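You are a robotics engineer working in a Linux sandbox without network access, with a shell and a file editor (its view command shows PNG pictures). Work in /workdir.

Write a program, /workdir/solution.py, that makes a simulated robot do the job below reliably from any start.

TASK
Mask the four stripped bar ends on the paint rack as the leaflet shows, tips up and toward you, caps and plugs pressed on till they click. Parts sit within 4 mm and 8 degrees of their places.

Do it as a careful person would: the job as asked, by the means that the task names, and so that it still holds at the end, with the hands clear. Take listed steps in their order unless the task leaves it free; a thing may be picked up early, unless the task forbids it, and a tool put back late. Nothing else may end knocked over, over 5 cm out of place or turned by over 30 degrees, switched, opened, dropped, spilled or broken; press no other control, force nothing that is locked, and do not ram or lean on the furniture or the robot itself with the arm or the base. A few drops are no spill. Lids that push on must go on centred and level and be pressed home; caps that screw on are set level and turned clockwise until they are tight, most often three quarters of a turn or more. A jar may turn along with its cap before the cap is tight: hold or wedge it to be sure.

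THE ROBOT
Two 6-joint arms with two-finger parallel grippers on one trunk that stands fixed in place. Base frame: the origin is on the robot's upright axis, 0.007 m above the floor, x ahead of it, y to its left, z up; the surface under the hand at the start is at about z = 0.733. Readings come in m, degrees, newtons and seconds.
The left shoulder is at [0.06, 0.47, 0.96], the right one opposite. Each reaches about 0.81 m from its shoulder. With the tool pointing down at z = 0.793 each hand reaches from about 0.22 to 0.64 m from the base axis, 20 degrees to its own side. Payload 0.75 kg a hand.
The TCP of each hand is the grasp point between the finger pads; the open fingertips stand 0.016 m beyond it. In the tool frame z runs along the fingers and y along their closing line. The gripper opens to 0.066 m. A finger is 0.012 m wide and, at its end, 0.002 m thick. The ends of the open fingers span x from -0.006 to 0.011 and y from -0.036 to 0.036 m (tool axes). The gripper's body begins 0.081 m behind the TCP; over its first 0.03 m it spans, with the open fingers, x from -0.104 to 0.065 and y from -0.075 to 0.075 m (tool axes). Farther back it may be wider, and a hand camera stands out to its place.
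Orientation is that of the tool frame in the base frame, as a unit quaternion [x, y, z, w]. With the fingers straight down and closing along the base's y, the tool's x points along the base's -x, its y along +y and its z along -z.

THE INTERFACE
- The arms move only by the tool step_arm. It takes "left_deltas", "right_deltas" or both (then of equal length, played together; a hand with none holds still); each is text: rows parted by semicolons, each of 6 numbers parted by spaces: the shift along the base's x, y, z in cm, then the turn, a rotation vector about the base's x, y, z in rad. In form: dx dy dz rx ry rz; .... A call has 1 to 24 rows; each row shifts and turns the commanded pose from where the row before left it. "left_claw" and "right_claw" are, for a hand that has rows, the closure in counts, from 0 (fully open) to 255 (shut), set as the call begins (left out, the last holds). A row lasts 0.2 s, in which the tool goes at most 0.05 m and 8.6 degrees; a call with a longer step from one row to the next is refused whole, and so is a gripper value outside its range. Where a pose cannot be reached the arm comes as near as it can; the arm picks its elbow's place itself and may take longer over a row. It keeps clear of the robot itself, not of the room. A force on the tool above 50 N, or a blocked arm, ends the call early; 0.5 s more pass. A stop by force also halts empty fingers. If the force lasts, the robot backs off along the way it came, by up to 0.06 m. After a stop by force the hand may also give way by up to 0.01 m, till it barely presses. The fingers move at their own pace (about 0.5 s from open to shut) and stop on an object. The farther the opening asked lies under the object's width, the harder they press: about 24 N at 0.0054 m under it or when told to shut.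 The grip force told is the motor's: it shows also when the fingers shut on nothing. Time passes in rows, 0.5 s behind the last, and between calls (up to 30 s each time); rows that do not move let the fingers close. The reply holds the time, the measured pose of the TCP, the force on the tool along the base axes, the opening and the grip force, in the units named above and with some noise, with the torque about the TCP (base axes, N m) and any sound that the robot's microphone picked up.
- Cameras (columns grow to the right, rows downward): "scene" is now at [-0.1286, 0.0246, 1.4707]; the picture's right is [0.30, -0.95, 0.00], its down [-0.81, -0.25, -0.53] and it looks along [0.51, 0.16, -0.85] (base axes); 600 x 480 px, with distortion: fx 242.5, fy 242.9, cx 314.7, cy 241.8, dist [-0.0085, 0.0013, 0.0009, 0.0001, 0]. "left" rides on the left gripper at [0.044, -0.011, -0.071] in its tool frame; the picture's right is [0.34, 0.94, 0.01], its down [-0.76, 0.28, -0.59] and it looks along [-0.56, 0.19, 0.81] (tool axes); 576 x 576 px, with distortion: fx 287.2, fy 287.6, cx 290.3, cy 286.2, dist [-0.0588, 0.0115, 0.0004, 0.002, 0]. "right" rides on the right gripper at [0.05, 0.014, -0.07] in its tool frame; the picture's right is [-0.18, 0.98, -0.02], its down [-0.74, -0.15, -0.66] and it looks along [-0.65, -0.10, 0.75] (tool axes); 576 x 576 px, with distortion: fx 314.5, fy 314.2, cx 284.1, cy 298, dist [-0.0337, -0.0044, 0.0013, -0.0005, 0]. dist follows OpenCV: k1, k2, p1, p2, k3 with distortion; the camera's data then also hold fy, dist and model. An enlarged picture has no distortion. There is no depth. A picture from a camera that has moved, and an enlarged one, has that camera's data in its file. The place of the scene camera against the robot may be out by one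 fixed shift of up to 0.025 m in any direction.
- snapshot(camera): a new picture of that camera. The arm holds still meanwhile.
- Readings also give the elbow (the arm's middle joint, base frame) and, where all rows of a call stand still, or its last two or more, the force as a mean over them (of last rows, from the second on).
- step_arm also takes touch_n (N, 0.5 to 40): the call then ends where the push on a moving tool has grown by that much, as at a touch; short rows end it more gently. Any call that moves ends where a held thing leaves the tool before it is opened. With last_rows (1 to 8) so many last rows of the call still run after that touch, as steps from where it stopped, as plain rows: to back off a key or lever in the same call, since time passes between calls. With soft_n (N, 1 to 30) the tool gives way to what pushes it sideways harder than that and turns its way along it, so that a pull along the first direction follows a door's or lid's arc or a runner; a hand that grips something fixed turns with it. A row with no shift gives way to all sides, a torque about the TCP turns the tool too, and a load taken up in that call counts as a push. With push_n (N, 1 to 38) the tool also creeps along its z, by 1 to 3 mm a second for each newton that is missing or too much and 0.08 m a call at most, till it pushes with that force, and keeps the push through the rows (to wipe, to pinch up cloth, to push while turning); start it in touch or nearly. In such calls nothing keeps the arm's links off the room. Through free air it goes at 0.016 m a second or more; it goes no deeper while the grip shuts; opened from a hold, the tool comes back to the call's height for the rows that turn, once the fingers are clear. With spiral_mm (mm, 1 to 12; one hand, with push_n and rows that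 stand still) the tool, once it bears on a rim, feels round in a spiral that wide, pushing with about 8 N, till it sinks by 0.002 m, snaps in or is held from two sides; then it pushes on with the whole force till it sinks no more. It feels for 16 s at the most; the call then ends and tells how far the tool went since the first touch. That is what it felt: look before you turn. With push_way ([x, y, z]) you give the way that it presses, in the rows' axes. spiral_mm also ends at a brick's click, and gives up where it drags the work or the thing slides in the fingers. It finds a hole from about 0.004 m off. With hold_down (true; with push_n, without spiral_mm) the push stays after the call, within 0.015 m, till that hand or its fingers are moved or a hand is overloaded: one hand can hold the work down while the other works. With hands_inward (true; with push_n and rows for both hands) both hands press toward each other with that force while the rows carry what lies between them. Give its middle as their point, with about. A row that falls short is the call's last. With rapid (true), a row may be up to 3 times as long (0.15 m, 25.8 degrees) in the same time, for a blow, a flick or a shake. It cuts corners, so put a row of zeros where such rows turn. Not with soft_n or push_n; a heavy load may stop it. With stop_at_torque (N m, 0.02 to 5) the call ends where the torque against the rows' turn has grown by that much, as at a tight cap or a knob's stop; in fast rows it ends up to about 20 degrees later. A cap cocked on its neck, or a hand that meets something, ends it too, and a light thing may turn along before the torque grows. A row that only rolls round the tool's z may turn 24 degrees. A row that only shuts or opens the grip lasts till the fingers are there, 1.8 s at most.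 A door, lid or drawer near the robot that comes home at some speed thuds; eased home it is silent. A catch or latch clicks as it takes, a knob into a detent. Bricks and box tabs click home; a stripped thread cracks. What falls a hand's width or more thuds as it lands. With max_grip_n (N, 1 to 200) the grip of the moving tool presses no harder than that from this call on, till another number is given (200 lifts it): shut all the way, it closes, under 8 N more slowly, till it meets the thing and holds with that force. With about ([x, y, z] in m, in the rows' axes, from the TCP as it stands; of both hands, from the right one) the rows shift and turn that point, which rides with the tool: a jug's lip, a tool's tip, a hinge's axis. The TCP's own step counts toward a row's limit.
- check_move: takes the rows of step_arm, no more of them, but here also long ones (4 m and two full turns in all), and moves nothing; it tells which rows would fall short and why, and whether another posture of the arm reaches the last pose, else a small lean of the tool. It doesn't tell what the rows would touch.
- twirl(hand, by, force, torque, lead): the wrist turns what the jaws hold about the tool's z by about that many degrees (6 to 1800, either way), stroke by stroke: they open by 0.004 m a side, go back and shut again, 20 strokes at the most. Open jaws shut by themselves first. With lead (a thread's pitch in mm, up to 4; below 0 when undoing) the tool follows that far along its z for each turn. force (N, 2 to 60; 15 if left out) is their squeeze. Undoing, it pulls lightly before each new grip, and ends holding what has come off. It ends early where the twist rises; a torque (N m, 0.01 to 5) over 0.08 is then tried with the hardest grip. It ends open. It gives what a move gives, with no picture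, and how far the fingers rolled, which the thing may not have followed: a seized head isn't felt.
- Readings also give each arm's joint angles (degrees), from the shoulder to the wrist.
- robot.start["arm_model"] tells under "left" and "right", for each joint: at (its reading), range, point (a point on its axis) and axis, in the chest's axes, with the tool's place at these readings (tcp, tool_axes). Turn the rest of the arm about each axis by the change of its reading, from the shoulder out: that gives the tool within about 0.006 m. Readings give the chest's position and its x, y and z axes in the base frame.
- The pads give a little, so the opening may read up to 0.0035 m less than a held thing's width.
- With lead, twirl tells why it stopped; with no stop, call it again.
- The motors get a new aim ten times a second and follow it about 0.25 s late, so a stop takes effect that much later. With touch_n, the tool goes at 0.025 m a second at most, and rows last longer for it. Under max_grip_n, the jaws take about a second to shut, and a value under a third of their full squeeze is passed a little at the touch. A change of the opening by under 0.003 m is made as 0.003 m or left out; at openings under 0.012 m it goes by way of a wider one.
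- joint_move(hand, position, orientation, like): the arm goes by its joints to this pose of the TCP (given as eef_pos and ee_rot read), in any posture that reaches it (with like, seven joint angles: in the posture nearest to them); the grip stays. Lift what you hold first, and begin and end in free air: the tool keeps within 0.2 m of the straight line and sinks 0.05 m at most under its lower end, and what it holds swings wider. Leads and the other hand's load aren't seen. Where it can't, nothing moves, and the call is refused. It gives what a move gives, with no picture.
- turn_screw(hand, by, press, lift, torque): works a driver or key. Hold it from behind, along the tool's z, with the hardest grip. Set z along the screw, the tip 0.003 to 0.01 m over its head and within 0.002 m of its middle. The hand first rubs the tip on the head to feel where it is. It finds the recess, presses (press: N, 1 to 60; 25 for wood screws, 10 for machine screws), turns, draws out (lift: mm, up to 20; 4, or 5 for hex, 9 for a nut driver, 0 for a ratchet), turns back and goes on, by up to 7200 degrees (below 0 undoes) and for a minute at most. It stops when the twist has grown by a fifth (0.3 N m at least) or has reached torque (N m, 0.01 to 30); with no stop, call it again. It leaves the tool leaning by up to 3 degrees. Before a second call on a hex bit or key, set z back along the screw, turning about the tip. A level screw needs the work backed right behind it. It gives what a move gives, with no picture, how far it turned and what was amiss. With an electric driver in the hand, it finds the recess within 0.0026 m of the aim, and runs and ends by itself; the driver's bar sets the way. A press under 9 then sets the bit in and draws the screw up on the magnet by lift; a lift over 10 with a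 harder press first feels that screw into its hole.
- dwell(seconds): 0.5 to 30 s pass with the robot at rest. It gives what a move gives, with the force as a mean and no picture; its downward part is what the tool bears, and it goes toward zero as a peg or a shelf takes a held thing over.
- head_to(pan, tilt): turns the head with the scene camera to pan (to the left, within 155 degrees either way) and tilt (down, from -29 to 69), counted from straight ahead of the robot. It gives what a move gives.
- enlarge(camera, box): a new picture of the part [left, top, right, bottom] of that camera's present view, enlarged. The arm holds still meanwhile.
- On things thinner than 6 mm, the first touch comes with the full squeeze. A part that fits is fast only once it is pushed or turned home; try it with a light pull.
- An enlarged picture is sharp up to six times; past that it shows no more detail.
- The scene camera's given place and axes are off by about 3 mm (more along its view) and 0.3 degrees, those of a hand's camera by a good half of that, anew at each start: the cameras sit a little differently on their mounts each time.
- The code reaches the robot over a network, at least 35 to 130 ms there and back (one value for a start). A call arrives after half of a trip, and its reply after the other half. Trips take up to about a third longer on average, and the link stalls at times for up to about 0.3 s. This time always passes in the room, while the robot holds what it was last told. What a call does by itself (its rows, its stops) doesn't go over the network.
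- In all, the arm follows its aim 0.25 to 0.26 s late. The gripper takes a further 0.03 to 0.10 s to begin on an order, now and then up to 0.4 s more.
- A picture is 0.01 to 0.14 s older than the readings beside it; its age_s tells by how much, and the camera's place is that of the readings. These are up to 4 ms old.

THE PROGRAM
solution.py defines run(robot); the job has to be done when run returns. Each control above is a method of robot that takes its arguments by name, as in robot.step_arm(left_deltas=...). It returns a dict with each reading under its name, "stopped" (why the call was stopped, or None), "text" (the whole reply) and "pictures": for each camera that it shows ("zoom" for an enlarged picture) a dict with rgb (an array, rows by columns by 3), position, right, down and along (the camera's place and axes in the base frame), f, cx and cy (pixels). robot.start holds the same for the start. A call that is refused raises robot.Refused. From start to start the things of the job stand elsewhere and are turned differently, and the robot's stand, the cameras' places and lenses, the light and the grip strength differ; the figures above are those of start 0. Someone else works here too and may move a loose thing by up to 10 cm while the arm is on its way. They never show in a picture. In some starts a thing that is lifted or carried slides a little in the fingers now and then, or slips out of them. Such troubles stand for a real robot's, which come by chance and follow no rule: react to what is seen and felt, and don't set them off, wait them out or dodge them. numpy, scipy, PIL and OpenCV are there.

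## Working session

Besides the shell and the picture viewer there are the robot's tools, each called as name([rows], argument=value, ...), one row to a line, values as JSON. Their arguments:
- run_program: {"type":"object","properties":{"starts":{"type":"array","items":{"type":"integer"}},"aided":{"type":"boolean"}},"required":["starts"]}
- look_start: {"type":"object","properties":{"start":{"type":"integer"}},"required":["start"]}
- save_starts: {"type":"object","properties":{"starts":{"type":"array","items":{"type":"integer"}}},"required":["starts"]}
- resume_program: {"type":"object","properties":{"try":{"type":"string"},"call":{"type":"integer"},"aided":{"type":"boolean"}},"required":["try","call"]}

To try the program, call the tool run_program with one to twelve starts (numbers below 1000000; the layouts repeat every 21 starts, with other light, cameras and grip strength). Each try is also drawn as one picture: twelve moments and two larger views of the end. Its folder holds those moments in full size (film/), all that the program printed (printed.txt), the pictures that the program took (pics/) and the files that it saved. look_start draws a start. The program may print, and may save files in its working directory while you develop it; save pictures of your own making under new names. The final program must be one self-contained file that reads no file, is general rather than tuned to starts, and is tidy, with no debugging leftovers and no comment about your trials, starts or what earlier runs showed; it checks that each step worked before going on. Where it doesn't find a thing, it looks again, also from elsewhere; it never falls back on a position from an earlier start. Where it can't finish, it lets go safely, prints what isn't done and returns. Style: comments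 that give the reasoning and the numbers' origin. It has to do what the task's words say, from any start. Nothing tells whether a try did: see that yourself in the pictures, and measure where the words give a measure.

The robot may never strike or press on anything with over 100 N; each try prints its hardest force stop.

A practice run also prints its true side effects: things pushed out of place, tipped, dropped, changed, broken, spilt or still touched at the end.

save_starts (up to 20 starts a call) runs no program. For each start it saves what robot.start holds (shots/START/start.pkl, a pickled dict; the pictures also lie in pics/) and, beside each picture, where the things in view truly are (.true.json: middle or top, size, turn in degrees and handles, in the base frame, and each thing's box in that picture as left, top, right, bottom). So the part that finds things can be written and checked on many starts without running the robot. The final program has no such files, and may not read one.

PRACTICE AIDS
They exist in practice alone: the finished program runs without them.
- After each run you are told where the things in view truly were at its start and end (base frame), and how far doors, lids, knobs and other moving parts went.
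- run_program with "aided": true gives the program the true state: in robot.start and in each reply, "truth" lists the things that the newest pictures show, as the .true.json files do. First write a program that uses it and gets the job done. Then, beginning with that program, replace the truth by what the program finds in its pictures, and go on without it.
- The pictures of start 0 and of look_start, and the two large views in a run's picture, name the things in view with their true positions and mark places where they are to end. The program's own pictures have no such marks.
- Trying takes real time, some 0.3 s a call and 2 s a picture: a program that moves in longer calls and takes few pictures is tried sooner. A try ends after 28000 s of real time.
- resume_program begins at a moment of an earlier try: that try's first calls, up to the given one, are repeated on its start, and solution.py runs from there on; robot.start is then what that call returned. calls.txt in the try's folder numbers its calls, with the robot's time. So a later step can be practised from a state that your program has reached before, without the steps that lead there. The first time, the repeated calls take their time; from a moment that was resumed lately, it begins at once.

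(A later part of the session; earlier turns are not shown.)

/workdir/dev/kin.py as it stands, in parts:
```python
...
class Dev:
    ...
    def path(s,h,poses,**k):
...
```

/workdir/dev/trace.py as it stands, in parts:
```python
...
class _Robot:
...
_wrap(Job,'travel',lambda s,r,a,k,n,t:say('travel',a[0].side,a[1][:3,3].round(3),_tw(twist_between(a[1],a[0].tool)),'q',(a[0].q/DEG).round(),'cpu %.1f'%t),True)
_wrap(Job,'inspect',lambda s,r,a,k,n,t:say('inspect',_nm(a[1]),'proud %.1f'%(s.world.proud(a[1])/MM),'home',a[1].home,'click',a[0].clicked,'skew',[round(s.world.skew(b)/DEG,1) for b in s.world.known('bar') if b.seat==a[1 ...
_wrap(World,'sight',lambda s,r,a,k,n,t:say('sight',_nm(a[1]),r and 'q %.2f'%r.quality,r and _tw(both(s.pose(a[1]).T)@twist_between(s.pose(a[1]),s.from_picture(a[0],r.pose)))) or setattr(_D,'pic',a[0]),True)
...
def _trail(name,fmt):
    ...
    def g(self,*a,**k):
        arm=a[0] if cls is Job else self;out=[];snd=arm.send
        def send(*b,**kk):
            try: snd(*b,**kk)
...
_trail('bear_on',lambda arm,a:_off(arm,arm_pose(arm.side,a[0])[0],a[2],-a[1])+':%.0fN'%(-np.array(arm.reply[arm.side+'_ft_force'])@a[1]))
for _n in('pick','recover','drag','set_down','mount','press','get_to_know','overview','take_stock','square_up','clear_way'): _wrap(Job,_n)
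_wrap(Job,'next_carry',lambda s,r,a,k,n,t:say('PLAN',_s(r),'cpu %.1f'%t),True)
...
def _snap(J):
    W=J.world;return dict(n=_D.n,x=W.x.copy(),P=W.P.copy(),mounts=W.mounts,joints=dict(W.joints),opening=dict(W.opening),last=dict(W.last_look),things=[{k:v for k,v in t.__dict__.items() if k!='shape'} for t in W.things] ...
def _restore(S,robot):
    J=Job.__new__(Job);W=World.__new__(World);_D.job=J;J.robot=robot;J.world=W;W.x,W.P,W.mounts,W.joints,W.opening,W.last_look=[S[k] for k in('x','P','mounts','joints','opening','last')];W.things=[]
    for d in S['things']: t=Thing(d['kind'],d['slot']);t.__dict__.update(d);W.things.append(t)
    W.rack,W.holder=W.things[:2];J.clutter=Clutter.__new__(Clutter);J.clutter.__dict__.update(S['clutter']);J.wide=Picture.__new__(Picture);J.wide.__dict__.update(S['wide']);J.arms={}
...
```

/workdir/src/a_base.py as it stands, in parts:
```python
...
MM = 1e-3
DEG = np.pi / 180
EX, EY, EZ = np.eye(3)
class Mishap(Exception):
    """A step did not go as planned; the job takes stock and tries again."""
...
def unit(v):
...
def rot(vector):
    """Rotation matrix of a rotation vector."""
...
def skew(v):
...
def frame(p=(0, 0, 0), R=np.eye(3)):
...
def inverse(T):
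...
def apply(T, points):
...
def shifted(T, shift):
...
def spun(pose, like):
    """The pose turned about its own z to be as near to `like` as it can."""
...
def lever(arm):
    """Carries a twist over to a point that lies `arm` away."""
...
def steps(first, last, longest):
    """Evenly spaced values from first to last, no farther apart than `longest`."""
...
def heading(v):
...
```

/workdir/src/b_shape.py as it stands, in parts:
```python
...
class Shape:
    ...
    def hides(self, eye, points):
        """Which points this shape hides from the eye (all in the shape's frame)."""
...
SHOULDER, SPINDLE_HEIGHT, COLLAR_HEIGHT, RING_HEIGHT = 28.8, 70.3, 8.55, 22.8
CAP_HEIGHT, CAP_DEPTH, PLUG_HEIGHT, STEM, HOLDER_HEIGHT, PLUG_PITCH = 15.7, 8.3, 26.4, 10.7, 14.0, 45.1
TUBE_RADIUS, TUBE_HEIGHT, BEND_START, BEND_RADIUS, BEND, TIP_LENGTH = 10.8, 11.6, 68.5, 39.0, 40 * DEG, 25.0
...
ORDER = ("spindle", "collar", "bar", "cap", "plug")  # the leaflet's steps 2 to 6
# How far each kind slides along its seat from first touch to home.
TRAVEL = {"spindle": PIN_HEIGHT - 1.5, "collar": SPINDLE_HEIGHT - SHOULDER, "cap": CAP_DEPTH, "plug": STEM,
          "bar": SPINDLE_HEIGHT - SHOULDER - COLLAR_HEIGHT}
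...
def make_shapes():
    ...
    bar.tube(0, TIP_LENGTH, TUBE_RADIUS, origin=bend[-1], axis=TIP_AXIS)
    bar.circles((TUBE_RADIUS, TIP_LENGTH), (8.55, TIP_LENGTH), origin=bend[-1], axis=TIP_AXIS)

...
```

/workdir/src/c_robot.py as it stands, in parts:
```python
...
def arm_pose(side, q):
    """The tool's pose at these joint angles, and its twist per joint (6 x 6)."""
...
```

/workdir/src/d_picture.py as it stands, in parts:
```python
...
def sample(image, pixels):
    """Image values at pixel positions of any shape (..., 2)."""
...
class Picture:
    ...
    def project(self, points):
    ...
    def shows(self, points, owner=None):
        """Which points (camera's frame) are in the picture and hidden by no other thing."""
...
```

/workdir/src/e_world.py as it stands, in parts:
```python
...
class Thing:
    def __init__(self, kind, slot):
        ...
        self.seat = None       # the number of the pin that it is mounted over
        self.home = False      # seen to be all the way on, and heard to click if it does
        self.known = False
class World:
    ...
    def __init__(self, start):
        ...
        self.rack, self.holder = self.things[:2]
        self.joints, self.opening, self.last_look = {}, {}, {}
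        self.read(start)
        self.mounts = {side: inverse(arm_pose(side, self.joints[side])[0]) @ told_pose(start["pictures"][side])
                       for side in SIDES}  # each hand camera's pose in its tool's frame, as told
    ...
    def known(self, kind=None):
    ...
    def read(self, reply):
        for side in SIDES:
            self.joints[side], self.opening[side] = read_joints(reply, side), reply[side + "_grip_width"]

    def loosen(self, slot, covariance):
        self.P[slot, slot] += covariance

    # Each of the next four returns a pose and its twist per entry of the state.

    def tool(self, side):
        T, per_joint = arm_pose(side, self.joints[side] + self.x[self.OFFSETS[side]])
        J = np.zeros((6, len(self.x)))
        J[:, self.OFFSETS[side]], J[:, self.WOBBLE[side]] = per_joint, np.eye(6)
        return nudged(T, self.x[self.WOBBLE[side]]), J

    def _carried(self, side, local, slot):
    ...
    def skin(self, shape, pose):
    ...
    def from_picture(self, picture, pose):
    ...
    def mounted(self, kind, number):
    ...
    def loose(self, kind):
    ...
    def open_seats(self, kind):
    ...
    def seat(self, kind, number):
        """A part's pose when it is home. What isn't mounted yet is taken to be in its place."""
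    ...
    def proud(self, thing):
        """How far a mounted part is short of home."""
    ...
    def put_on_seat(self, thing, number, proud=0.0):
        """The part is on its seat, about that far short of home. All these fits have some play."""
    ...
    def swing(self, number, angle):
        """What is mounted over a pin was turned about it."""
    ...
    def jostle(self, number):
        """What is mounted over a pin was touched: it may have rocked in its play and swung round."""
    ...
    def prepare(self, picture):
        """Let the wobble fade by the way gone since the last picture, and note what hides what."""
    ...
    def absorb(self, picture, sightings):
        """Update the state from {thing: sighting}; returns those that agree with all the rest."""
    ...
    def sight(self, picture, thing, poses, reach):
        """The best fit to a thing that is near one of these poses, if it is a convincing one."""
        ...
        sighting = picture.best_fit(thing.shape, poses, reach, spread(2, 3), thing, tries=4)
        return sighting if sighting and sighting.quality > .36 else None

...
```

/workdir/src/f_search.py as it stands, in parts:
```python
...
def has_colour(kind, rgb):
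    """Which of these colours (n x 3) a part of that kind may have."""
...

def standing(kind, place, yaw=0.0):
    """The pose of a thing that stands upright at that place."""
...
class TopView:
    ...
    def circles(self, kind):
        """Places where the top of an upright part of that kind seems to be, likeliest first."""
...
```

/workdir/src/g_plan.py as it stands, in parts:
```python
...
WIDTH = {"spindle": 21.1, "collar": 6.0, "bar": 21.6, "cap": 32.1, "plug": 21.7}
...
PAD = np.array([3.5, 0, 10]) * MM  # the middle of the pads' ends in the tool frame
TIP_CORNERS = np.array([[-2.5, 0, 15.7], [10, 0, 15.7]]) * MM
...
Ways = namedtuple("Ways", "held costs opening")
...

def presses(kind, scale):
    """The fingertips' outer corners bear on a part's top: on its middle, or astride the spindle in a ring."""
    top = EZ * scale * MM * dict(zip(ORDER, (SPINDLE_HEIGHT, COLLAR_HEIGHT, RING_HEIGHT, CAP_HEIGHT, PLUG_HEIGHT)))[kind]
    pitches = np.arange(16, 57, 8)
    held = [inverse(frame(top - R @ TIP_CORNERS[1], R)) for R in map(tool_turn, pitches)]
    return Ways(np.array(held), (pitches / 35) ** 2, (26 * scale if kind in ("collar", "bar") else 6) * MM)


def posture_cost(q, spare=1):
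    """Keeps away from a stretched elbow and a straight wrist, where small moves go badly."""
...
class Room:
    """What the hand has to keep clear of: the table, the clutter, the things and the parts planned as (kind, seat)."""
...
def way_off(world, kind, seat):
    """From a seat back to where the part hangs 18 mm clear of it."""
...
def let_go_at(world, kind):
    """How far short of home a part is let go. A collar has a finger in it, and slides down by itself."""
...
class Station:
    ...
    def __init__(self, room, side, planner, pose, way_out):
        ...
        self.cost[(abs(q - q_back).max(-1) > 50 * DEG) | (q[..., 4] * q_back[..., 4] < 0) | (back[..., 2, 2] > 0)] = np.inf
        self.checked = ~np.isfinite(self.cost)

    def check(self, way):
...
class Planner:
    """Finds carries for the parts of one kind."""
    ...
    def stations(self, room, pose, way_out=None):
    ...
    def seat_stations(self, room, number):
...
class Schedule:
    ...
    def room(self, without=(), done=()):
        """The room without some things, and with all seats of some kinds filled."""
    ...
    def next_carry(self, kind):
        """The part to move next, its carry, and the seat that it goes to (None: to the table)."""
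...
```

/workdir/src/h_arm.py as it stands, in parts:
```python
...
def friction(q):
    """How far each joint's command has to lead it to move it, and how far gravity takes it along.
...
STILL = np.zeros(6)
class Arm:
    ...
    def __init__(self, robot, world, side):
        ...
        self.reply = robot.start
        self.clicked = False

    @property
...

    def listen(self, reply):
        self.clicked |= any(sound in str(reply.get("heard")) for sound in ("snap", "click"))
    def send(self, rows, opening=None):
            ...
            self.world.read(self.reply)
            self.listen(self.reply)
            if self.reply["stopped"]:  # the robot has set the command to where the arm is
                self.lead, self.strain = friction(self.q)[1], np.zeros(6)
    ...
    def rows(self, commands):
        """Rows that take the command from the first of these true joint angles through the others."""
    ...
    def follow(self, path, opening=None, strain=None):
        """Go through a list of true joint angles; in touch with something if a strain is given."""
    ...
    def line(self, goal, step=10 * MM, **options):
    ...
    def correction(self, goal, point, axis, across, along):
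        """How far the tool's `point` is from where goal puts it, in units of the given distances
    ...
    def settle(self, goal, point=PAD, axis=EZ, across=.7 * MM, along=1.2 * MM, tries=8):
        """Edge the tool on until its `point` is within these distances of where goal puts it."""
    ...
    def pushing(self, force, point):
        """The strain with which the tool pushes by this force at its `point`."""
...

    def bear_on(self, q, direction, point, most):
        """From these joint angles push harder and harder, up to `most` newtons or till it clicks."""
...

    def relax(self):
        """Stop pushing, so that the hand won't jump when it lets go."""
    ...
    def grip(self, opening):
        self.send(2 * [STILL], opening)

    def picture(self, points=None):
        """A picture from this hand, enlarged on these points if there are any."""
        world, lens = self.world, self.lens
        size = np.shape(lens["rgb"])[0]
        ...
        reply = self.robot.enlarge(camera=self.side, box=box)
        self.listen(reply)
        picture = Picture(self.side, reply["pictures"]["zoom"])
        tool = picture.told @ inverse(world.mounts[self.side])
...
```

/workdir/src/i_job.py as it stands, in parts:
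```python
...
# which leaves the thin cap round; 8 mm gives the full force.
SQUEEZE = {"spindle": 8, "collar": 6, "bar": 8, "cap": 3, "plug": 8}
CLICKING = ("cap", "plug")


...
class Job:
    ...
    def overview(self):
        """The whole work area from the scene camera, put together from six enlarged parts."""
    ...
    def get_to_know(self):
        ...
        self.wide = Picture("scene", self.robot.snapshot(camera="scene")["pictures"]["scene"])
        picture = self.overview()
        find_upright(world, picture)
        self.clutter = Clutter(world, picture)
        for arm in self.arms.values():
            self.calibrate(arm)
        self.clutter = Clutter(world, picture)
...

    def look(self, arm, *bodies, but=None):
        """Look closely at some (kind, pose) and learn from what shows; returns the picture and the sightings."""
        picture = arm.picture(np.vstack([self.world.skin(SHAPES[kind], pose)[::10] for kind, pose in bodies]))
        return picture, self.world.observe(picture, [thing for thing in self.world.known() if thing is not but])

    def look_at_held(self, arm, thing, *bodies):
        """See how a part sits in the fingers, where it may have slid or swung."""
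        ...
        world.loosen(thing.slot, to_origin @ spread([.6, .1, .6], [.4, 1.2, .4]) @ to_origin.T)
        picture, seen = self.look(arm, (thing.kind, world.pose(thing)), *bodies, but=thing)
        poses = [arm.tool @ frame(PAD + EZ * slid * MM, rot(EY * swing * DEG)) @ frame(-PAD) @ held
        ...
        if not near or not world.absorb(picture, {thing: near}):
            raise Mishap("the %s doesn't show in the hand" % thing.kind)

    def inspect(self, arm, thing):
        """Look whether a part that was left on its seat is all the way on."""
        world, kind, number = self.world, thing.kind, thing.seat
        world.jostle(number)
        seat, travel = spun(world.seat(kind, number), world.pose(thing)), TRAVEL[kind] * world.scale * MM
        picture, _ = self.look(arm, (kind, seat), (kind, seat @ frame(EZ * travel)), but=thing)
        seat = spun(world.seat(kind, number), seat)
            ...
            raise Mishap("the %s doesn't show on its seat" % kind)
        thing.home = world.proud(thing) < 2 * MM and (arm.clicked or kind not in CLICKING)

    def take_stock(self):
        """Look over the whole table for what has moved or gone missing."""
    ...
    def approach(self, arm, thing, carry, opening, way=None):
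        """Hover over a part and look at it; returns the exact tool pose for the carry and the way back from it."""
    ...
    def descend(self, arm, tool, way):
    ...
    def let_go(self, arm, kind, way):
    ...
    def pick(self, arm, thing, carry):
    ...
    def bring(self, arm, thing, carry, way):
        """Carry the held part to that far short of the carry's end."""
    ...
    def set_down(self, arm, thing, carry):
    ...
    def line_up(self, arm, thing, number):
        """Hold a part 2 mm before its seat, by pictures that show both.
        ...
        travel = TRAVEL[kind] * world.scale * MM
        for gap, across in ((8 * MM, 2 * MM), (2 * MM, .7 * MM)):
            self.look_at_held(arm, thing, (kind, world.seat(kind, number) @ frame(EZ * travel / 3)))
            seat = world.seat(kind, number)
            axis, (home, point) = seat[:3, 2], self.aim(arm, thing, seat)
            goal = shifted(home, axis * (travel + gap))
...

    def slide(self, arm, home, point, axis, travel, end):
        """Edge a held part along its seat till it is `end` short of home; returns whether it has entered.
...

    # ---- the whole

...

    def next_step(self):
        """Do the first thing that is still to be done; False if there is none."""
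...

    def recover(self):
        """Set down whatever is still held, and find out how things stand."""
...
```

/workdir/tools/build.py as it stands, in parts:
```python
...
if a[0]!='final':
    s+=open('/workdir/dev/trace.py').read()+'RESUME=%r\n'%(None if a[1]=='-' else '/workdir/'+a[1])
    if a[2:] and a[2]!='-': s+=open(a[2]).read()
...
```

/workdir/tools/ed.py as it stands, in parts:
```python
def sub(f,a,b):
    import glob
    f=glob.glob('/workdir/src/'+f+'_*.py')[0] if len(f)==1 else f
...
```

View /tmp/m.png

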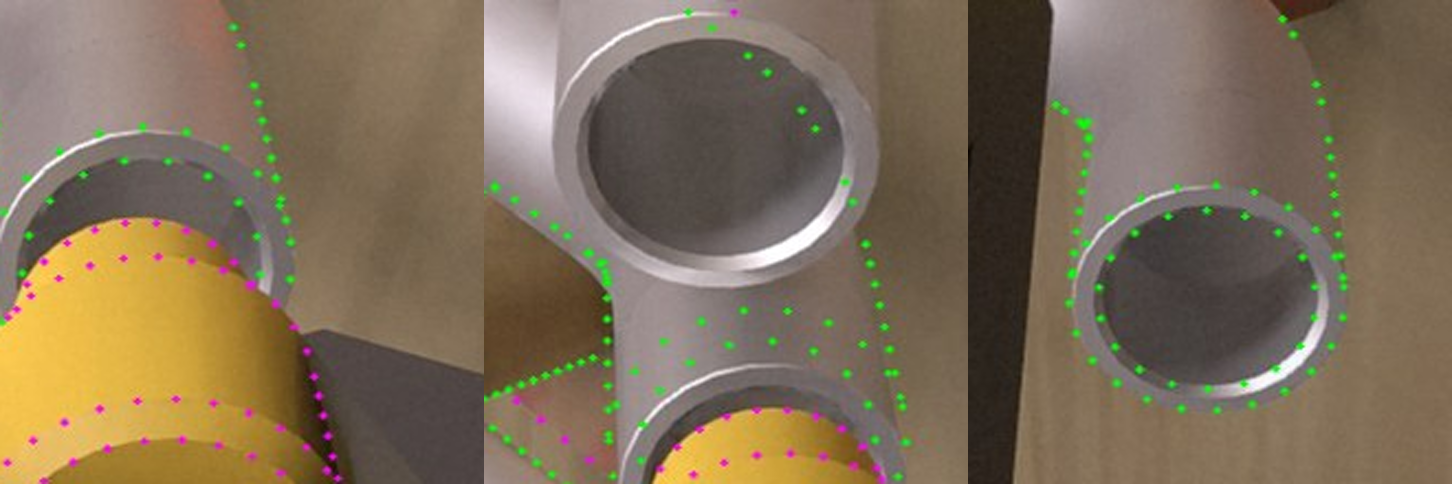

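```bash
cd /workdir
python - <<'E'
exec(open('tools/ed.py').read())
sub('b','''    bar.circles((TUBE_RADIUS, TIP_LENGTH)''','''    bar.spacing = 1.6  # the mouth is what a plug is aimed by
    bar.circles((TUBE_RADIUS, TIP_LENGTH)''')
# world: sounds, colour
sub('e','''        self.home = False      # seen to be all the way on, and heard to click if it does''','''        self.home = False      # seen to be all the way on''')
sub('e','''        self.joints, self.opening, self.last_look = {}, {}, {}
''','''        self.joints, self.opening, self.last_look = {}, {}, {}
        self.at_pin, self.snaps, self.pops = None, Counter(), Counter()  # sounds, by the pin being worked at
''')
sub('e','''reply[side + "_grip_width"]
''','''reply[side + "_grip_width"]
        self.hear(reply)

    def hear(self, reply):
        """A cap or plug snaps as it takes, and pops if it comes loose again."""
        heard = str(reply.get("heard"))
        self.snaps[self.at_pin] += heard.count("snap") + heard.count("click")
        self.pops[self.at_pin] += heard.count("pop")

    def clicks_owed(self, number):
        """How many of the cap and plug over this pin are not known to be fast."""
        return sum(bool(self.mounted(kind, number)) for kind in CLICKING) - self.snaps[number] + self.pops[number]
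''')
sub('e','''        return sighting if sighting and sighting.quality > .36 else None''','''        if sighting and sighting.quality > .36 and shows_colour(picture, thing, sighting.pose):
            return sighting
        return None''')
sub('b','''# How far each kind slides''','''CLICKING = ("cap", "plug")
# How far each kind slides''')
sub('i','''CLICKING = ("cap", "plug")
''','')
sub('f','''def standing(kind''','''def shows_colour(picture, thing, pose):
    """Whether the picture has a part's colour where it would show at this pose."""
    points = thing.shape.skin[::7]
    points = apply(pose, points[~thing.shape.hides(inverse(pose)[:3, 3], points)])
    pixels = picture.project(points[picture.shows(points, thing)])
    return len(pixels) > 0 and has_colour(thing.kind, sample(picture.smooth, pixels)).mean() > .5


def standing(kind''')
# planner: level fingers at a tube's mouth
sub('g','''        self.checked = ~np.isfinite(self.cost)
''','''        if planner.kind == "plug" and way_out is not None:
            # Only with level fingers does the camera see a tube's mouth past the neighbouring tubes.
            self.cost += (self.tools[..., 2, 1] / .2) ** 4
        self.checked = ~np.isfinite(self.cost)
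''')
between('g','def presses(','def posture_cost','''def presses(kind, scale):
    """The fingertips' outer corners bear on the middle of a cap, or astride the spindle on a collar."""
    height, opening = (CAP_HEIGHT, 6) if kind == "cap" else (COLLAR_HEIGHT, 26)
    pitches = np.arange(16, 57, 8)
    held = [inverse(frame(EZ * height * scale * MM - R @ TIP_CORNERS[1], R)) for R in map(tool_turn, pitches)]
    return Ways(np.array(held), (pitches / 35) ** 2, opening * scale * MM)


''')
# arm
sub('h','''        self.clicked = False
''','')
between('h','    def listen(','    def send(','')
sub('h','''            self.listen(self.reply)
''','')
sub('h','''        self.listen(reply)
''','''        world.hear(reply)
''')
between('h','    def bear_on(','    def relax(','''    def wiggle(self, q, point):
        """A path round these joint angles on which the wrist takes the tool's `point` about 2 mm out."""
        tool, per_joint = arm_pose(self.side, q)
        levers = np.linalg.norm((lever(tool[:3, :3] @ point) @ per_joint)[:3, 3:5], axis=0)
        roll, pitch = np.eye(6)[3:5] * np.minimum(2 * MM / levers, DEG)[:, None]
        return [q + pitch, q + roll, q - pitch, q - roll, q]

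    def bear_on(self, q, direction, point, forces):
        """From these joint angles push with each of the forces in turn, till something clicks or gives way."""
        world, (band, sag) = self.world, friction(q)
        snaps, start = world.snaps[world.at_pin], apply(self.tool, point)
        for force in forces:
            self.strain = self.pushing(direction * force, point)
            command = q + self.strain + np.clip(2 * self.strain, -band, band) - sag
            try:
                self.send(self.rows([self.q + self.lead - sag, command]) + [STILL])
            except Mishap:  # the robot's own limit ends the push
                return
            self.lead = command + sag - self.q
            if world.snaps[world.at_pin] > snaps or np.linalg.norm(apply(self.tool, point) - start) > 7 * MM:
                break
        self.relax()

''')
sub('h','''        self.send(2 * [STILL], opening)
''','''        try:
            self.send(2 * [STILL], opening)
        except Mishap:  # a jolt as the fingers meet a part can stop the call
            self.send(2 * [STILL], opening)
''')
# job
sub('i','"collar": 6, "bar": 8','"collar": 3.8, "bar": 8')
sub('i','''            raise Mishap("the %s doesn't show in the hand" % thing.kind)
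''','''            raise Mishap("the %s doesn't show in the hand" % thing.kind)
        return picture
''')
sub('i','''    def look(self, arm, *bodies, but=None):''','''    def look(self, arm, *bodies, but=()):''')
sub('i','''if thing is not but])''','''if thing not in but])''')
sub('i','''    def look_at_held(self, arm, thing, *bodies):''','''    def look_at_held(self, arm, thing, *bodies, but=()):''')
sub('i','''*bodies, but=thing)''','''*bodies, but=[thing, *but])''')
sub('i','''frame(EZ * travel)), but=thing)''','''frame(EZ * travel)), but=[thing, bar])
        if bar:
            self.find_swung(picture, bar, 15 * DEG)''')
sub('i','''        world.jostle(number)
        seat, travel''','''        bar = world.mounted("bar", number) if kind == "plug" else None
        world.jostle(number)
        seat, travel''')
sub('i','''        thing.home = world.proud(thing) < 2 * MM and (arm.clicked or kind not in CLICKING)
''','''        thing.home = world.proud(thing) < 2.5 * MM

    def find_swung(self, picture, bar, most):
        """Find a mounted bar end that may have swung by up to that angle; returns whether it shows."""
        world, pivot = self.world, self.world.seat("bar", bar.seat)
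        local = inverse(pivot) @ world.pose(bar)
        poses = [pivot @ frame(R=rot(EZ * yaw)) @ local for yaw in steps(-most, most, 2.5 * DEG)]
        sighting = world.sight(picture, bar, poses, 4 * MM)
        if not sighting or sighting.quality < .45:
            return False
        world.swing(bar.seat, heading((inverse(pivot) @ world.from_picture(picture, sighting.pose))[:3, 0]) - world.skew(bar))
        world.jostle(bar.seat)
        found = bool(world.absorb(picture, {bar: sighting}))
        world.prepare(picture)
        return found
''')
between('i','        for gap, across in ((8','            seat = world.seat(kind, number)\n            axis','''        bars = [world.mounted("bar", number)] if kind == "plug" else []
        for gap, across in ((8 * MM, 2 * MM), (2 * MM, .9 * MM)):
            picture = self.look_at_held(arm, thing, (kind, world.seat(kind, number) @ frame(EZ * travel / 3)), but=bars)
            if not all(self.find_swung(picture, bar, 8 * DEG) for bar in bars):
                raise Mishap("a bar end's mouth doesn't show where it was")
''')
between('i','    def slide(','    # ---- the whole','''    def slide(self, arm, home, point, axis, travel, end, patience):
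        """Edge a part along its seat till it is `end` short of home; returns whether it has entered.

        Steps are short till it is past the chamfers. Each time it stalls it is wiggled, under 1.5 N more.
        """
        stalls, before, step = 0, np.inf, 0
        while True:
            left = (apply(arm.tool, point) - apply(home, point)) @ axis
            entered = left < travel - min(5 * MM, .6 * (travel - end))
            stalled = before - left < .25 * step
            stalls += stalled
            if left < end + .9 * MM or stalls > patience + entered:
                return entered
            before, step = left, min(left - end, 7 * MM if entered else 3.5 * MM)
            q = arm.correction(shifted(home, axis * (left - step)), point, axis, (1.2 if entered else .6) * MM, .7 * MM)[1]
            arm.follow(arm.wiggle(q, point) if stalled else [q], strain=arm.pushing(-axis * 1.5 * stalls, point))

    def push_in(self, arm, home, point, axis):
        """Push a held plug till it clicks: gently, and flatter than its axis, or the bar end prises its cap off."""
        direction = -unit(axis * [1, 1, .6])
        arm.bear_on(arm.correction(home, point, axis, MM, MM)[1], direction, point, (1.5, 3, 4.5, 6, 8, 10, 12, 15))

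    def mount(self, arm, thing, carry, number):
        world, kind = self.world, thing.kind
        way, travel = way_off(world, kind, carry.end), TRAVEL[kind] * world.scale * MM
        self.bring(arm, thing, carry, way)
        world.at_pin = number
        for _ in range(5):
            home, point, axis = self.line_up(arm, thing, number)
            snaps = world.snaps[number]
            if self.slide(arm, home, point, axis, travel, let_go_at(world, kind), PATIENCE[kind]):
                break
            arm.relax()
            arm.line(shifted(home, way))
            world.jostle(number)
        else:
            raise Mishap("the %s doesn't go on" % kind)
        if kind == "plug" and world.snaps[number] == snaps:
            self.push_in(arm, home, point, axis)
        world.put_on_seat(thing, number)
        self.let_go(arm, kind, way - axis * let_go_at(world, kind))
        self.inspect(arm, thing)

    def get_at(self, thing, planner, way, without):
        """Hover over a mounted part; returns the arm, its exact tool pose at the part, and the way back."""
        world = self.world
        carry = planner.carry(planner.stations(Room(world, self.clutter, without), world.pose(thing), way))
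        if not carry.side:
            raise Mishap("no hand can get at a mounted %s" % thing.kind)
        arm, world.at_pin = self.arms[carry.side], thing.seat
        return arm, *self.approach(arm, thing, carry, planner.ways.opening, way)

    def press(self, thing):
        """Press a cap or collar down with the fingertips. A grip would squash it."""
        world, kind, tip = self.world, thing.kind, TIP_CORNERS[1]
        axis = world.seat(kind, thing.seat)[:3, 2]
        arm, tool, way = self.get_at(thing, Planner(world, kind, presses(kind, world.scale)), axis * .025,
                                     [thing, world.mounted("spindle", thing.seat)])
        arm.line(shifted(tool, axis * 3 * MM), 8 * MM)
        arm.settle(shifted(tool, axis * 2.5 * MM), tip, axis, 1.5 * MM, 2 * MM)
        stroke = np.clip(world.proud(thing), MM, 12 * MM)
        goal = shifted(tool, -axis * stroke)
        self.slide(arm, goal, tip, axis, stroke, MM, 3 if kind == "collar" else 0)
        if kind == "cap" and world.clicks_owed(thing.seat) > 0:
            arm.bear_on(arm.correction(goal, tip, axis, MM, MM)[1], -axis, tip, range(3, 34, 3))
        arm.relax()
        arm.line(shifted(tool, way))
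        self.inspect(arm, thing)

    def reseat(self, thing):
        """Take a mounted spindle, bar end or plug again and guide it home, a bar end square to the rack."""
        world, kind, number = self.world, thing.kind, thing.seat
        axis = world.seat(kind, number)[:3, 2]
        arm, tool, way = self.get_at(thing, self.schedule.planners[kind], axis * .03 if kind == "plug" else None, [thing])
        pose = world.pose(thing)
        self.descend(arm, tool, way)
        arm.grip((WIDTH[kind] * world.scale - (3 if kind == "bar" else SQUEEZE[kind])) * MM)
        home = (spun(pose, world.seat(kind, number)) if kind == "bar" else pose) @ inverse(pose) @ tool
        for _ in range(2 * (kind == "bar")):
            arm.line(home, 4 * MM, strain=STILL)
            world.swing(number, -world.skew(thing))
        if not thing.home:
            home = shifted(home, -axis * world.proud(thing))
            self.slide(arm, home, PAD, axis, world.proud(thing), 0, PATIENCE[kind])
        if kind == "plug":
            self.push_in(arm, home, PAD, axis)
        self.let_go(arm, kind, way)
        self.inspect(arm, thing)

''')
sub('i','''SQUEEZE = {''','''SQUEEZE = {''')
sub('i','''"cap": 3, "plug": 8}
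''','''"cap": 3, "plug": 8}
PATIENCE = {"spindle": 4, "collar": 2, "bar": 4, "cap": 2, "plug": 1}  # how often a stall is met with more force
''')
between('i','    def next_step(','    def recover(','''    def needs_press(self, thing):
        """Whether a part is on its seat but not home. A cap that has popped may need it anew."""
        world, number = self.world, thing.seat
        if number is None or thing.kind not in CLICKING or not thing.home:
            return number is not None and not thing.home
        suspect = thing.kind == "plug" or world.pops[number] or not world.mounted("plug", number)
        return suspect and world.clicks_owed(number) > 0 and self.tries[thing, world.pops[number]] < 2

    def next_step(self):
        """Do the first thing that is still to be done; False if there is none."""
        world = self.world
        for kind in ORDER:
            for thing in world.known(kind):
                askew = kind == "bar" and thing.seat is not None and abs(world.skew(thing)) > 6 * DEG
                if (askew or self.needs_press(thing)) and self.mend(thing):
                    return True
            if world.open_seats(kind):
                thing, carry, number = self.next_carry(kind)
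                arm = self.arms[carry.side]
                self.pick(arm, thing, carry)
                if number is None:
                    self.set_down(arm, thing, carry)
                else:
                    self.mount(arm, thing, carry, number)
                return True
        self.take_stock()
        # One degree is 2 mm at the plug.
        return any(abs(world.skew(bar)) > DEG and self.mend(bar) for bar in world.known("bar"))

    def mend(self, thing):
        """Have another go at a mounted part; False if it has had enough of them."""
        if self.tries[thing] >= 6:
            return False
        self.tries.update([thing, (thing, self.world.pops[thing.seat])])
        (self.press if thing.kind in ("cap", "collar") else self.reseat)(thing)
        return True

''')
sub('i','''        picture = self.overview()
        seen = world.observe''','''        picture = self.overview()
        for bar in world.known("bar"):
            if bar.seat is not None and not self.find_swung(picture, bar, 10 * DEG):
                self.find_swung(picture, bar, np.pi)
        seen = world.observe''')
T='dev/trace.py'
sub(T,"""'click',a[0].clicked,""","""'owed',s.world.clicks_owed(a[1].seat),""")
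sub(T,"""[round(s.world.skew(b)/DEG,1) for b""","""[round(float(s.world.skew(b)/DEG),1) for b""")
sub(T,"'square_up','clear_way'","'reseat','clear_way'")
sub(T,"last=dict(W.last_look),","last=dict(W.last_look),snd=(W.at_pin,W.snaps,W.pops),")
sub(T,";W.things=[]\n",";W.things=[];W.at_pin,W.snaps,W.pops=S.get('snd',(None,Counter(),Counter()))\n")
E
export OMP_NUM_THREADS=1; cat tools/plantest.py; tools/log.sh mock0 290 330 200 | grep -v ' see ' | tail -20; cat tools/mock.py
```

```text
import sys,time;sys.path.insert(0,'tools')
from snap import *;globals().update(dev())
def test(s):
    J=snap('../data/w%d.pkl'%s);W=J.world;t0=time.time();S=Schedule(W,J.clutter);out=[];n=0
    try:
        for kind in ORDER:
            while W.open_seats(kind) and n<50:
                t,c,num=S.next_carry(kind);n+=1
                out.append('%s%s%s%s'%(t.kind[:2],c.side[0].upper(),'T' if num is None else num,':%.0f'%c.cost if c.cost>(9 if num is None else 5) else ''))
                if num is None: W.put_on_table(t,c.end,1)
                else: W.put_on(t,*W.seat_on(kind,num),spread(.3,.3));t.seat=num
    except Mishap as e: out.append('FAIL '+str(e));G['F']=(J,S)
    print(s,n,'%.0fs'%(time.time()-t0),' '.join(o for o in out if len(sys.argv)<4 or 'T' in o or ':' in o or 'FAIL' in o),flush=True);return J,S
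if __name__=='__main__':
    for s in map(int,sys.argv[1:]): test(s)
 297 411.4 take_stock
 297 411.4 overview
 303 411.4 MISHAP there is no way to carry a bar to its place
 303 411.4 recover
 303 411.4 take_stock
 303 411.4 overview
 309 411.4 MISHAP there is no way to carry a bar to its place
 309 411.4 recover
 309 411.4 take_stock
 309 411.4 overview
 315 411.4 MISHAP there is no way to carry a bar to its place
 315 411.4 recover
 315 411.4 take_stock
 315 411.4 overview
 321 411.4 MISHAP there is no way to carry a bar to its place
 321 411.4 recover
 321 411.4 take_stock
 321 411.4 overview
 327 411.4 MISHAP there is no way to carry a bar to its place
 327 411.4 END cpu 59 real 60
# usage: mock.py layout [event ...]   idealised robot + ray-cast pictures; logs in tmp/mockN/
import sys,os,time,pickle,shutil,json,glob;sys.path.insert(0,'/workdir/tools')
from snap import *;G=dev()['G'];globals().update({k:v for k,v in G.items() if not k.startswith('__')})
COL=dict(rack=(200,170,90),holder=(190,160,90),spindle=(190,140,95),collar=(20,140,140),bar=(200,200,205),cap=(230,100,20),plug=(230,200,20))
def cast(shape,eye,d):
    best=np.full(len(d),np.inf);N=np.zeros((len(d),3))
    def hit(t,ok,n):
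        m=ok&(t>0)&(t<best);best[m]=t[m];N[m]=n(m) if callable(n) else n
    for tb in shape.tubes:
        a=tb[3:6];o=eye-tb[:3]+a*1e-4;L=tb[6]+2e-4;ro=tb[7]+1e-4;ri=max(tb[8]-1e-4,0);oa=o@a;da=d@a+1e-12;op=o-oa*a;A=(d*d).sum(1)-da**2;B=d@op;C=op@op
        for r,sg in((ro,-1),(ri,1)):
            if r: disc=B*B-A*(C-r*r);t=(-B+sg*np.sqrt(np.abs(disc)))/A;h=oa+t*da;hit(t,(disc>0)&(h>0)&(h<L),lambda m:-sg*(op+t[m,None]*(d[m]-da[m,None]*a))/r*(.55 if sg>0 else 1))
        for h,sg in((0,-1),(L,1)): t=(h-oa)/da;rr=C+2*B*t+A*t*t;hit(t,(rr<ro*ro)&(rr>ri*ri),sg*a)
    for P in shape.blocks:
        s=P[:,:3]@eye+P[:,3];r=d@P[:,:3].T+1e-12;t=-s/r;tin=np.where(r<0,t,-9);i=tin.argmax(1);t0=tin.max(1);hit(t0,t0<np.where(r>0,t,9).min(1),lambda m:P[i[m],:3])
    return best,N
class FS: tubes=[];blocks=[np.unique(FINGER.equations.round(7),axis=0)];skin=FINGER_CORNERS
class Mock:
    class Refused(Exception): pass
    def __init__(s,n,events=()):
        s.start=pickle.load(open('/workdir/shots/%d/start.pkl'%n,'rb'));J=snap('../data/w%d.pkl'%n);s.W=W=J.world;s.wide=J.wide;s.bare=J.clutter.bare;s.clutter=J.clutter;s.rng=np.random.default_rng(n)
        s.T={t:W.pose(t) for t in W.known()};s.held={h:None for h in SIDES};s.q={h:read_joints(s.start,h) for h in SIDES};s.off={h:s.rng.normal(size=6)*[.6,.3,.3,2,1,1.5]*DEG for h in SIDES}
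        s.cmd={h:arm_pose(h,s.q[h]-friction(s.q[h])[1])[0] for h in SIDES};s.w=dict(left=.066,right=.066);s.t=0;s.events=dict(e.split('=') for e in events);s.picks=0;s.snapped=set();s.hits=set()
    def tool(s,h): return arm_pose(h,s.q[h]+s.off[h])[0]
    def reply(s,**k):
        r=dict(clock=s.t,stopped=None,text='clock',pictures={});r.update(k)
        for h in SIDES:
            T=arm_pose(h,s.q[h])[0];r.update({h+'_eef_pos':T[:3,3].round(4),h+'_ee_rot':Rotation.from_matrix(T[:3,:3]).as_quat().round(3),h+'_joint angles':np.insert(s.q[h]*MIRROR[h]/DEG,2,0).round(1),h+'_grip_width':s.w[h],h+'_gripper_force':10.*bool(s.held[h]),h+'_ft_force':[0,0,0]})
        return r
    def place(s,t,T): s.T[t]=T;s.W.x[t.slot]=np.r_[T[:3,3],0,0,0];t.turn=T[:3,:3]
    def fall(s,t,T):
        sk=t.shape.skin*s.W.scale;c=sk.mean(0);d=-T[2,:3];hh=lambda d:((sk-c)@d.T).max(0)
        for a in [.05]*60+[.01]*20+[.002]*20: D=unit(np.vstack([d,d+a*unit(s.rng.normal(size=(40,3)))]));d=D[hh(D).argmin()]
        v=T[:3,:3]@d;ax=np.cross(v,-EZ);R=rot(unit(ax)*angle_between(v,-EZ))@T[:3,:3];p=apply(T,c)-R@c;p[2]=s.W.table-(sk@R[2]).min();s.place(t,frame(p,R))
    def release(s,h):
        t=s.held[h][0];s.held[h]=None;T=s.T[t]
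        for n in s.W.open_seats(t.kind):
            S=s.W.seat(t.kind,n);l=(inverse(S)@T)[:3,3]
            if np.hypot(*l[:2])<.003 and -.004<l[2]<TRAVEL[t.kind]*MM*s.W.scale: s.place(t,spun(S,T)@frame(R=rot(EZ*s.rng.normal()*1*DEG)));t.seat=n;return
        s.fall(t,T)
    def step_arm(s,**k):
        h='left' if 'left_deltas' in k else 'right';rows=np.array([r.split() for r in k[h+'_deltas'].split(';')],float);rows[:,:3]/=100;out={}
        assert len(rows)<=24 and np.linalg.norm(rows[:,:3],axis=1).max()<=.05 and np.linalg.norm(rows[:,3:],axis=1).max()<=.15
        if h+'_claw' in k:
            w=.066*(1-k[h+'_claw']/255)
            if s.held[h] and w>s.w[h]: s.release(h)
            if not s.held[h]:
                B=inverse(s.tool(h))
                for t,T in s.T.items():
                    L=apply(B@T,t.shape.skin*s.W.scale);y=L[(L[:,0]>-4)&(L[:,0]<11)&(L[:,2]<15.7)&(L[:,2]>-5)&(abs(L[:,1])<s.w[h]/2+0),1] if 0 else L[(L[:,0]>-.004)&(L[:,0]<.011)&(L[:,2]<.0157)&(L[:,2]>-.005)&(abs(L[:,1])<s.w[h]/2),1]
                    if len(y) and np.ptp(y)>w: s.held[h]=t,shifted(B@T,-EY*(y.max()+y.min())/2);w=max(np.ptp(y)-.001,w+.001);s.picks+=t.seat is None;t.seat=None;s.way=0;break
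                s.w[h]=w
        arm=G['_D'].job.arms[h]
        for row in rows:
            s.cmd[h]=nudged(s.cmd[h],row);qc=arm_joints(h,s.cmd[h],s.q[h][3]);s.t+=.2
            if not np.isfinite(qc).all(): print('UNREACHABLE',G['_D'].n);continue
            if arm.strain.any() or getattr(s,'strained',0): continue
            band,sag=friction(s.q[h]);band,sag=friction(qc+sag);s.q[h]=np.clip(s.q[h],qc+sag-band,qc+sag+band);T=s.tool(h)
            if s.held[h]:
                t,H=s.held[h];s.place(t,T@H);s.way+=np.linalg.norm(row[:3]);ev=s.events.get(str(s.picks),'')
                if s.way>.07 and ev[:4] in('slip','drop'):
                    del s.events[str(s.picks)]
                    if ev=='slip': s.held[h]=t,frame(PAD+[.002,0,.003],rot(EY*.15))@frame(-PAD)@H
                    else: s.held[h]=None;s.w[h]=max(0,s.w[h]-.006);a=[float(x) for x in ev[4:].split(',')];P=s.T[t];s.fall(t,frame([a[3],a[4],.8],rot(EZ*a[2]*DEG)@rot(EX*a[0]*DEG)@rot(EY*a[1]*DEG)));out['stopped']='the held thing left';s.cmd[h]=arm_pose(h,s.q[h])[0];break
            pts=apply(T,np.vstack([finger_points(s.w[h]),body_points(s.W,h)]))
            if pts[:,2].min()<s.W.table-.001: s.hits.add(('table',G['_D'].n))
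            if s.held[h] and np.linalg.norm(row[:3])>.012: pts=np.vstack([pts,s.W.skin(t.shape,s.T[t])[::5]])
            pts=pts[pts[:,2]<s.W.table+.13]
            for t,P in s.T.items():
                if len(pts) and not(s.held[h] and s.held[h][0] is t):
                    if not hasattr(t.shape,'tree'): t.shape.tree=cKDTree(t.shape.skin)
                    if t.shape.tree.query(apply(inverse(P),pts)/s.W.scale,distance_upper_bound=.001)[0].min()<1 and np.linalg.norm(row[:3])>.005: s.hits.add((nm(t),G['_D'].n))
        if arm.strain.any() or getattr(s,'strained',0):
            qc=qc-arm.strain;band,sag=friction(s.q[h]);s.q[h]=np.clip(s.q[h],qc+sag-band,qc+sag+band);s.strained=arm.strain.any();tip=apply(s.tool(h),PAD)
            for t,P in s.T.items():
                if t.kind in CLICKING and t not in s.snapped and np.linalg.norm(apply(P,EZ*.018)-tip)<.015 and abs(arm.strain).max()>1.4*DEG: s.snapped.add(t);out['heard']='snap'
        s.t+=.5;return s.reply(**out)
    def dwell(s,seconds): s.t+=seconds;return s.reply()
    def head_to(s,**k): return s.reply()
    def snapshot(s,camera): return dict(pictures={camera:s.enlarge(camera,[0,0,600,480] if camera=='scene' else [0,0,576,576])['pictures']['zoom']})
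    def enlarge(s,camera,box):
        d=s.start['pictures'][camera];Hh,Ww=d['rgb'].shape[:2];assert 0<=box[0]<box[2]<=Ww and 0<=box[1]<box[3]<=Hh,box;z=Ww/(box[2]-box[0]);f=d['f']*z;cx=(d['cx']-box[0])*z;cy=(d['cy']-box[1])*z
        if camera=='scene': told=s.wide.told;C=nudged(told,np.r_[.01,-.01,.005,.003,.004,0])
        else: told=arm_pose(camera,s.q[camera])[0]@s.W.mounts[camera];C=s.tool(camera)@shifted(s.W.mounts[camera],np.array([1,-1,1])*MM)
        v,u=np.mgrid[:Hh,:Ww];D=np.dstack([(u+.5-cx)/f,(v+.5-cy)/f,np.ones_like(u)])@C[:3,:3].T;eye=C[:3,3];depth=np.where(D[...,2]<-.01,(s.W.table-eye[2])/D[...,2],9)
        b=s.bare[s.clutter.cells((eye+D[::4,::4]*depth[::4,::4,None]).reshape(-1,3))].reshape(Hh//4,Ww//4);im=cv2.resize(np.where(b[...,None]>0,np.float32([110,85,70]),np.float32([60,90,70])),(Ww,Hh))
        bodies=[(t.shape,T@np.diag([s.W.scale]*3+[1]),COL[t.kind]) for t,T in s.T.items()]
        if camera!='scene': bodies+=[(FS,s.tool(camera)@np.diag([1,g,1,1])@frame(EY*s.w[camera]/2),(25,25,25)) for g in(1,-1)]
        for sh,T,col in bodies:
            P=apply(inverse(C)@T,sh.skin[::1 if sh is FS else 9])
            if P[:,2].max()<.01: continue
            px=f*P[:,:2]/np.maximum(P[:,2:],.005)+(cx,cy);m=8+.003*f/max(P[:,2].min(),.03);lo=np.clip(px.min(0)-m,0,(Ww,Hh)).astype(int);hi=np.clip(px.max(0)+m,0,(Ww,Hh)).astype(int)
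            if (hi<=lo).any(): continue
            w=np.s_[lo[1]:hi[1],lo[0]:hi[0]];B=np.linalg.inv(T);t,N=cast(sh,apply(B,eye),D[w].reshape(-1,3)@B[:3,:3].T);t=t.reshape(depth[w].shape);m=t<depth[w];depth[w][m]=t[m]
            N=N[m.ravel()];im[w][m]=np.array(col)*(.2+.35*np.linalg.norm(N,axis=1)+.4*(N@T[:3,:3].T)@unit(np.array([-.3,.2,1])))[:,None]
        im=np.clip(cv2.GaussianBlur(im,(0,0),.7),0,255).astype(np.uint8)
        return dict(pictures={'zoom':dict(rgb=im,f=f,cx=cx,cy=cy,position=told[:3,3],right=told[:3,0],down=told[:3,1],along=told[:3,2])})
if __name__=='__main__':
    n=int(sys.argv[1]);M=Mock(n,sys.argv[2:]);d='/workdir/runs/mock%d'%n;shutil.rmtree(d,True);os.makedirs(d);os.chdir(d);D=G['_D'];D.n=0
    G['say']=lambda *a:print('%4d %6.1f '%(D.n,D.clock)+'  '*D.depth,*a,file=open('say.txt','a'));t0=time.time();G['run'](M)
    print('mock',n,'calls',D.n,'%.0fs'%(time.time()-t0),'mounted',sum(t.seat is not None for t in M.T),'snapped',len(M.snapped),'skew',[round(float(M.W.skew(b)/DEG),1) for b in M.W.known('bar') if b.seat is not None],'hits',sorted(M.hits,key=lambda e:e[1])[:12])
```

```bash
cd /workdir && export OMP_NUM_THREADS=1; tools/log.sh mock0 0 330 200 | grep PLAN; ls runs/mock0/*.pkl | tail -3; cat > /tmp/t.py <<'E'
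import sys;sys.path.insert(0,'tools')
from snap import *;globals().update(dev())
J=snap('mock0/s0327.pkl');W=J.world;S=J.schedule;P=S.planners['bar']
b=W.loose('bar')[0];n=W.open_seats('bar')[0]
print(W.pose(b)[:3,3],heading(W.pose(b)[:3,0])/DEG,n,W.seat('bar',n)[:3,3],heading(W.seat('bar',n)[:3,0])/DEG)
print(P.carry(P.stations(S.room([b]),W.pose(b))).cost,P.carry(P.seat_stations(S.room(),n)).cost)
E
python /tmp/t.py; python tools/plantest.py 0
```

```text
 34 70.4 PLAN (spindle3,carry(left 1.2 pitch 24 from [0.339 -0.053 0.735] to [0.565 0.088 0.752]),0) cpu 0.5
 55 97.2 PLAN (spindle1,carry(left 1.0 pitch 0 from [0.477 0.196 0.734] to [0.538 0.277 0.752]),3) cpu 0.5
 75 120.1 PLAN (spindle0,carry(left 1.0 pitch 8 from [0.535 0.507 0.734] to [0.547 0.214 0.752]),2) cpu 0.4
 97 149.0 PLAN (spindle2,carry(left 1.1 pitch 16 from [0.462 0.096 0.734] to [0.556 0.151 0.752]),1) cpu 0.4
 118 173.8 PLAN (collar1,carry(left 1.0 pitch 0 from [0.421 0.221 0.734] to [0.547 0.214 0.825]),2) cpu 0.5
 134 195.9 PLAN (collar2,carry(left 1.1 pitch -16 from [0.247 0.393 0.734] to [0.538 0.277 0.825]),3) cpu 0.5
 149 213.5 PLAN (collar2,carry(left 1.1 pitch -16 from [0.246 0.392 0.734] to [0.538 0.277 0.825]),3) cpu 0.5
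 166 237.7 PLAN (collar0,carry(left 1.2 pitch 24 from [0.309 -0.102 0.733] to [0.556 0.151 0.824]),1) cpu 0.4
 182 259.8 PLAN (collar3,carry(left 1.7 pitch 40 from [0.396 -0.133 0.733] to [0.565 0.088 0.824]),0) cpu 0.4
 199 282.2 PLAN (bar0,carry(left 1.0 pitch -16 from [0.516 0.44 0.733] to [0.538 0.278 0.79]),3) cpu 0.8
 220 309.2 PLAN (bar1,carry(left 1.1 pitch 0 from [0.523 0.379 0.733] to [0.556 0.151 0.79]),1) cpu 0.6
 242 337.5 PLAN (bar2,carry(left 1.2 pitch -8 from [0.331 0.287 0.733] to [0.547 0.214 0.79]),2) cpu 0.6
 266 370.2 PLAN (bar3,carry(right 4.4 pitch 40 from [0.565 -0.073 0.733] to [0.565 0.088 0.79]),0) cpu 0.6
runs/mock0/s0315.pkl
runs/mock0/s0321.pkl
runs/mock0/s0327.pkl
[0.58722777 0.30056535 0.73335338] -174.5227884821484 0 [0.56577427 0.08846239 0.79019108] -171.84510376944107
inf 0.5828018034577656
0 20 24s spL0 spL3 spL2 spL1 coL2 coL3 coL1 coL0 baL2 baL1 baL3 baR0 caL2 caL1 caL3 caL0 plL2 plL3 plR0 plR1:5
```

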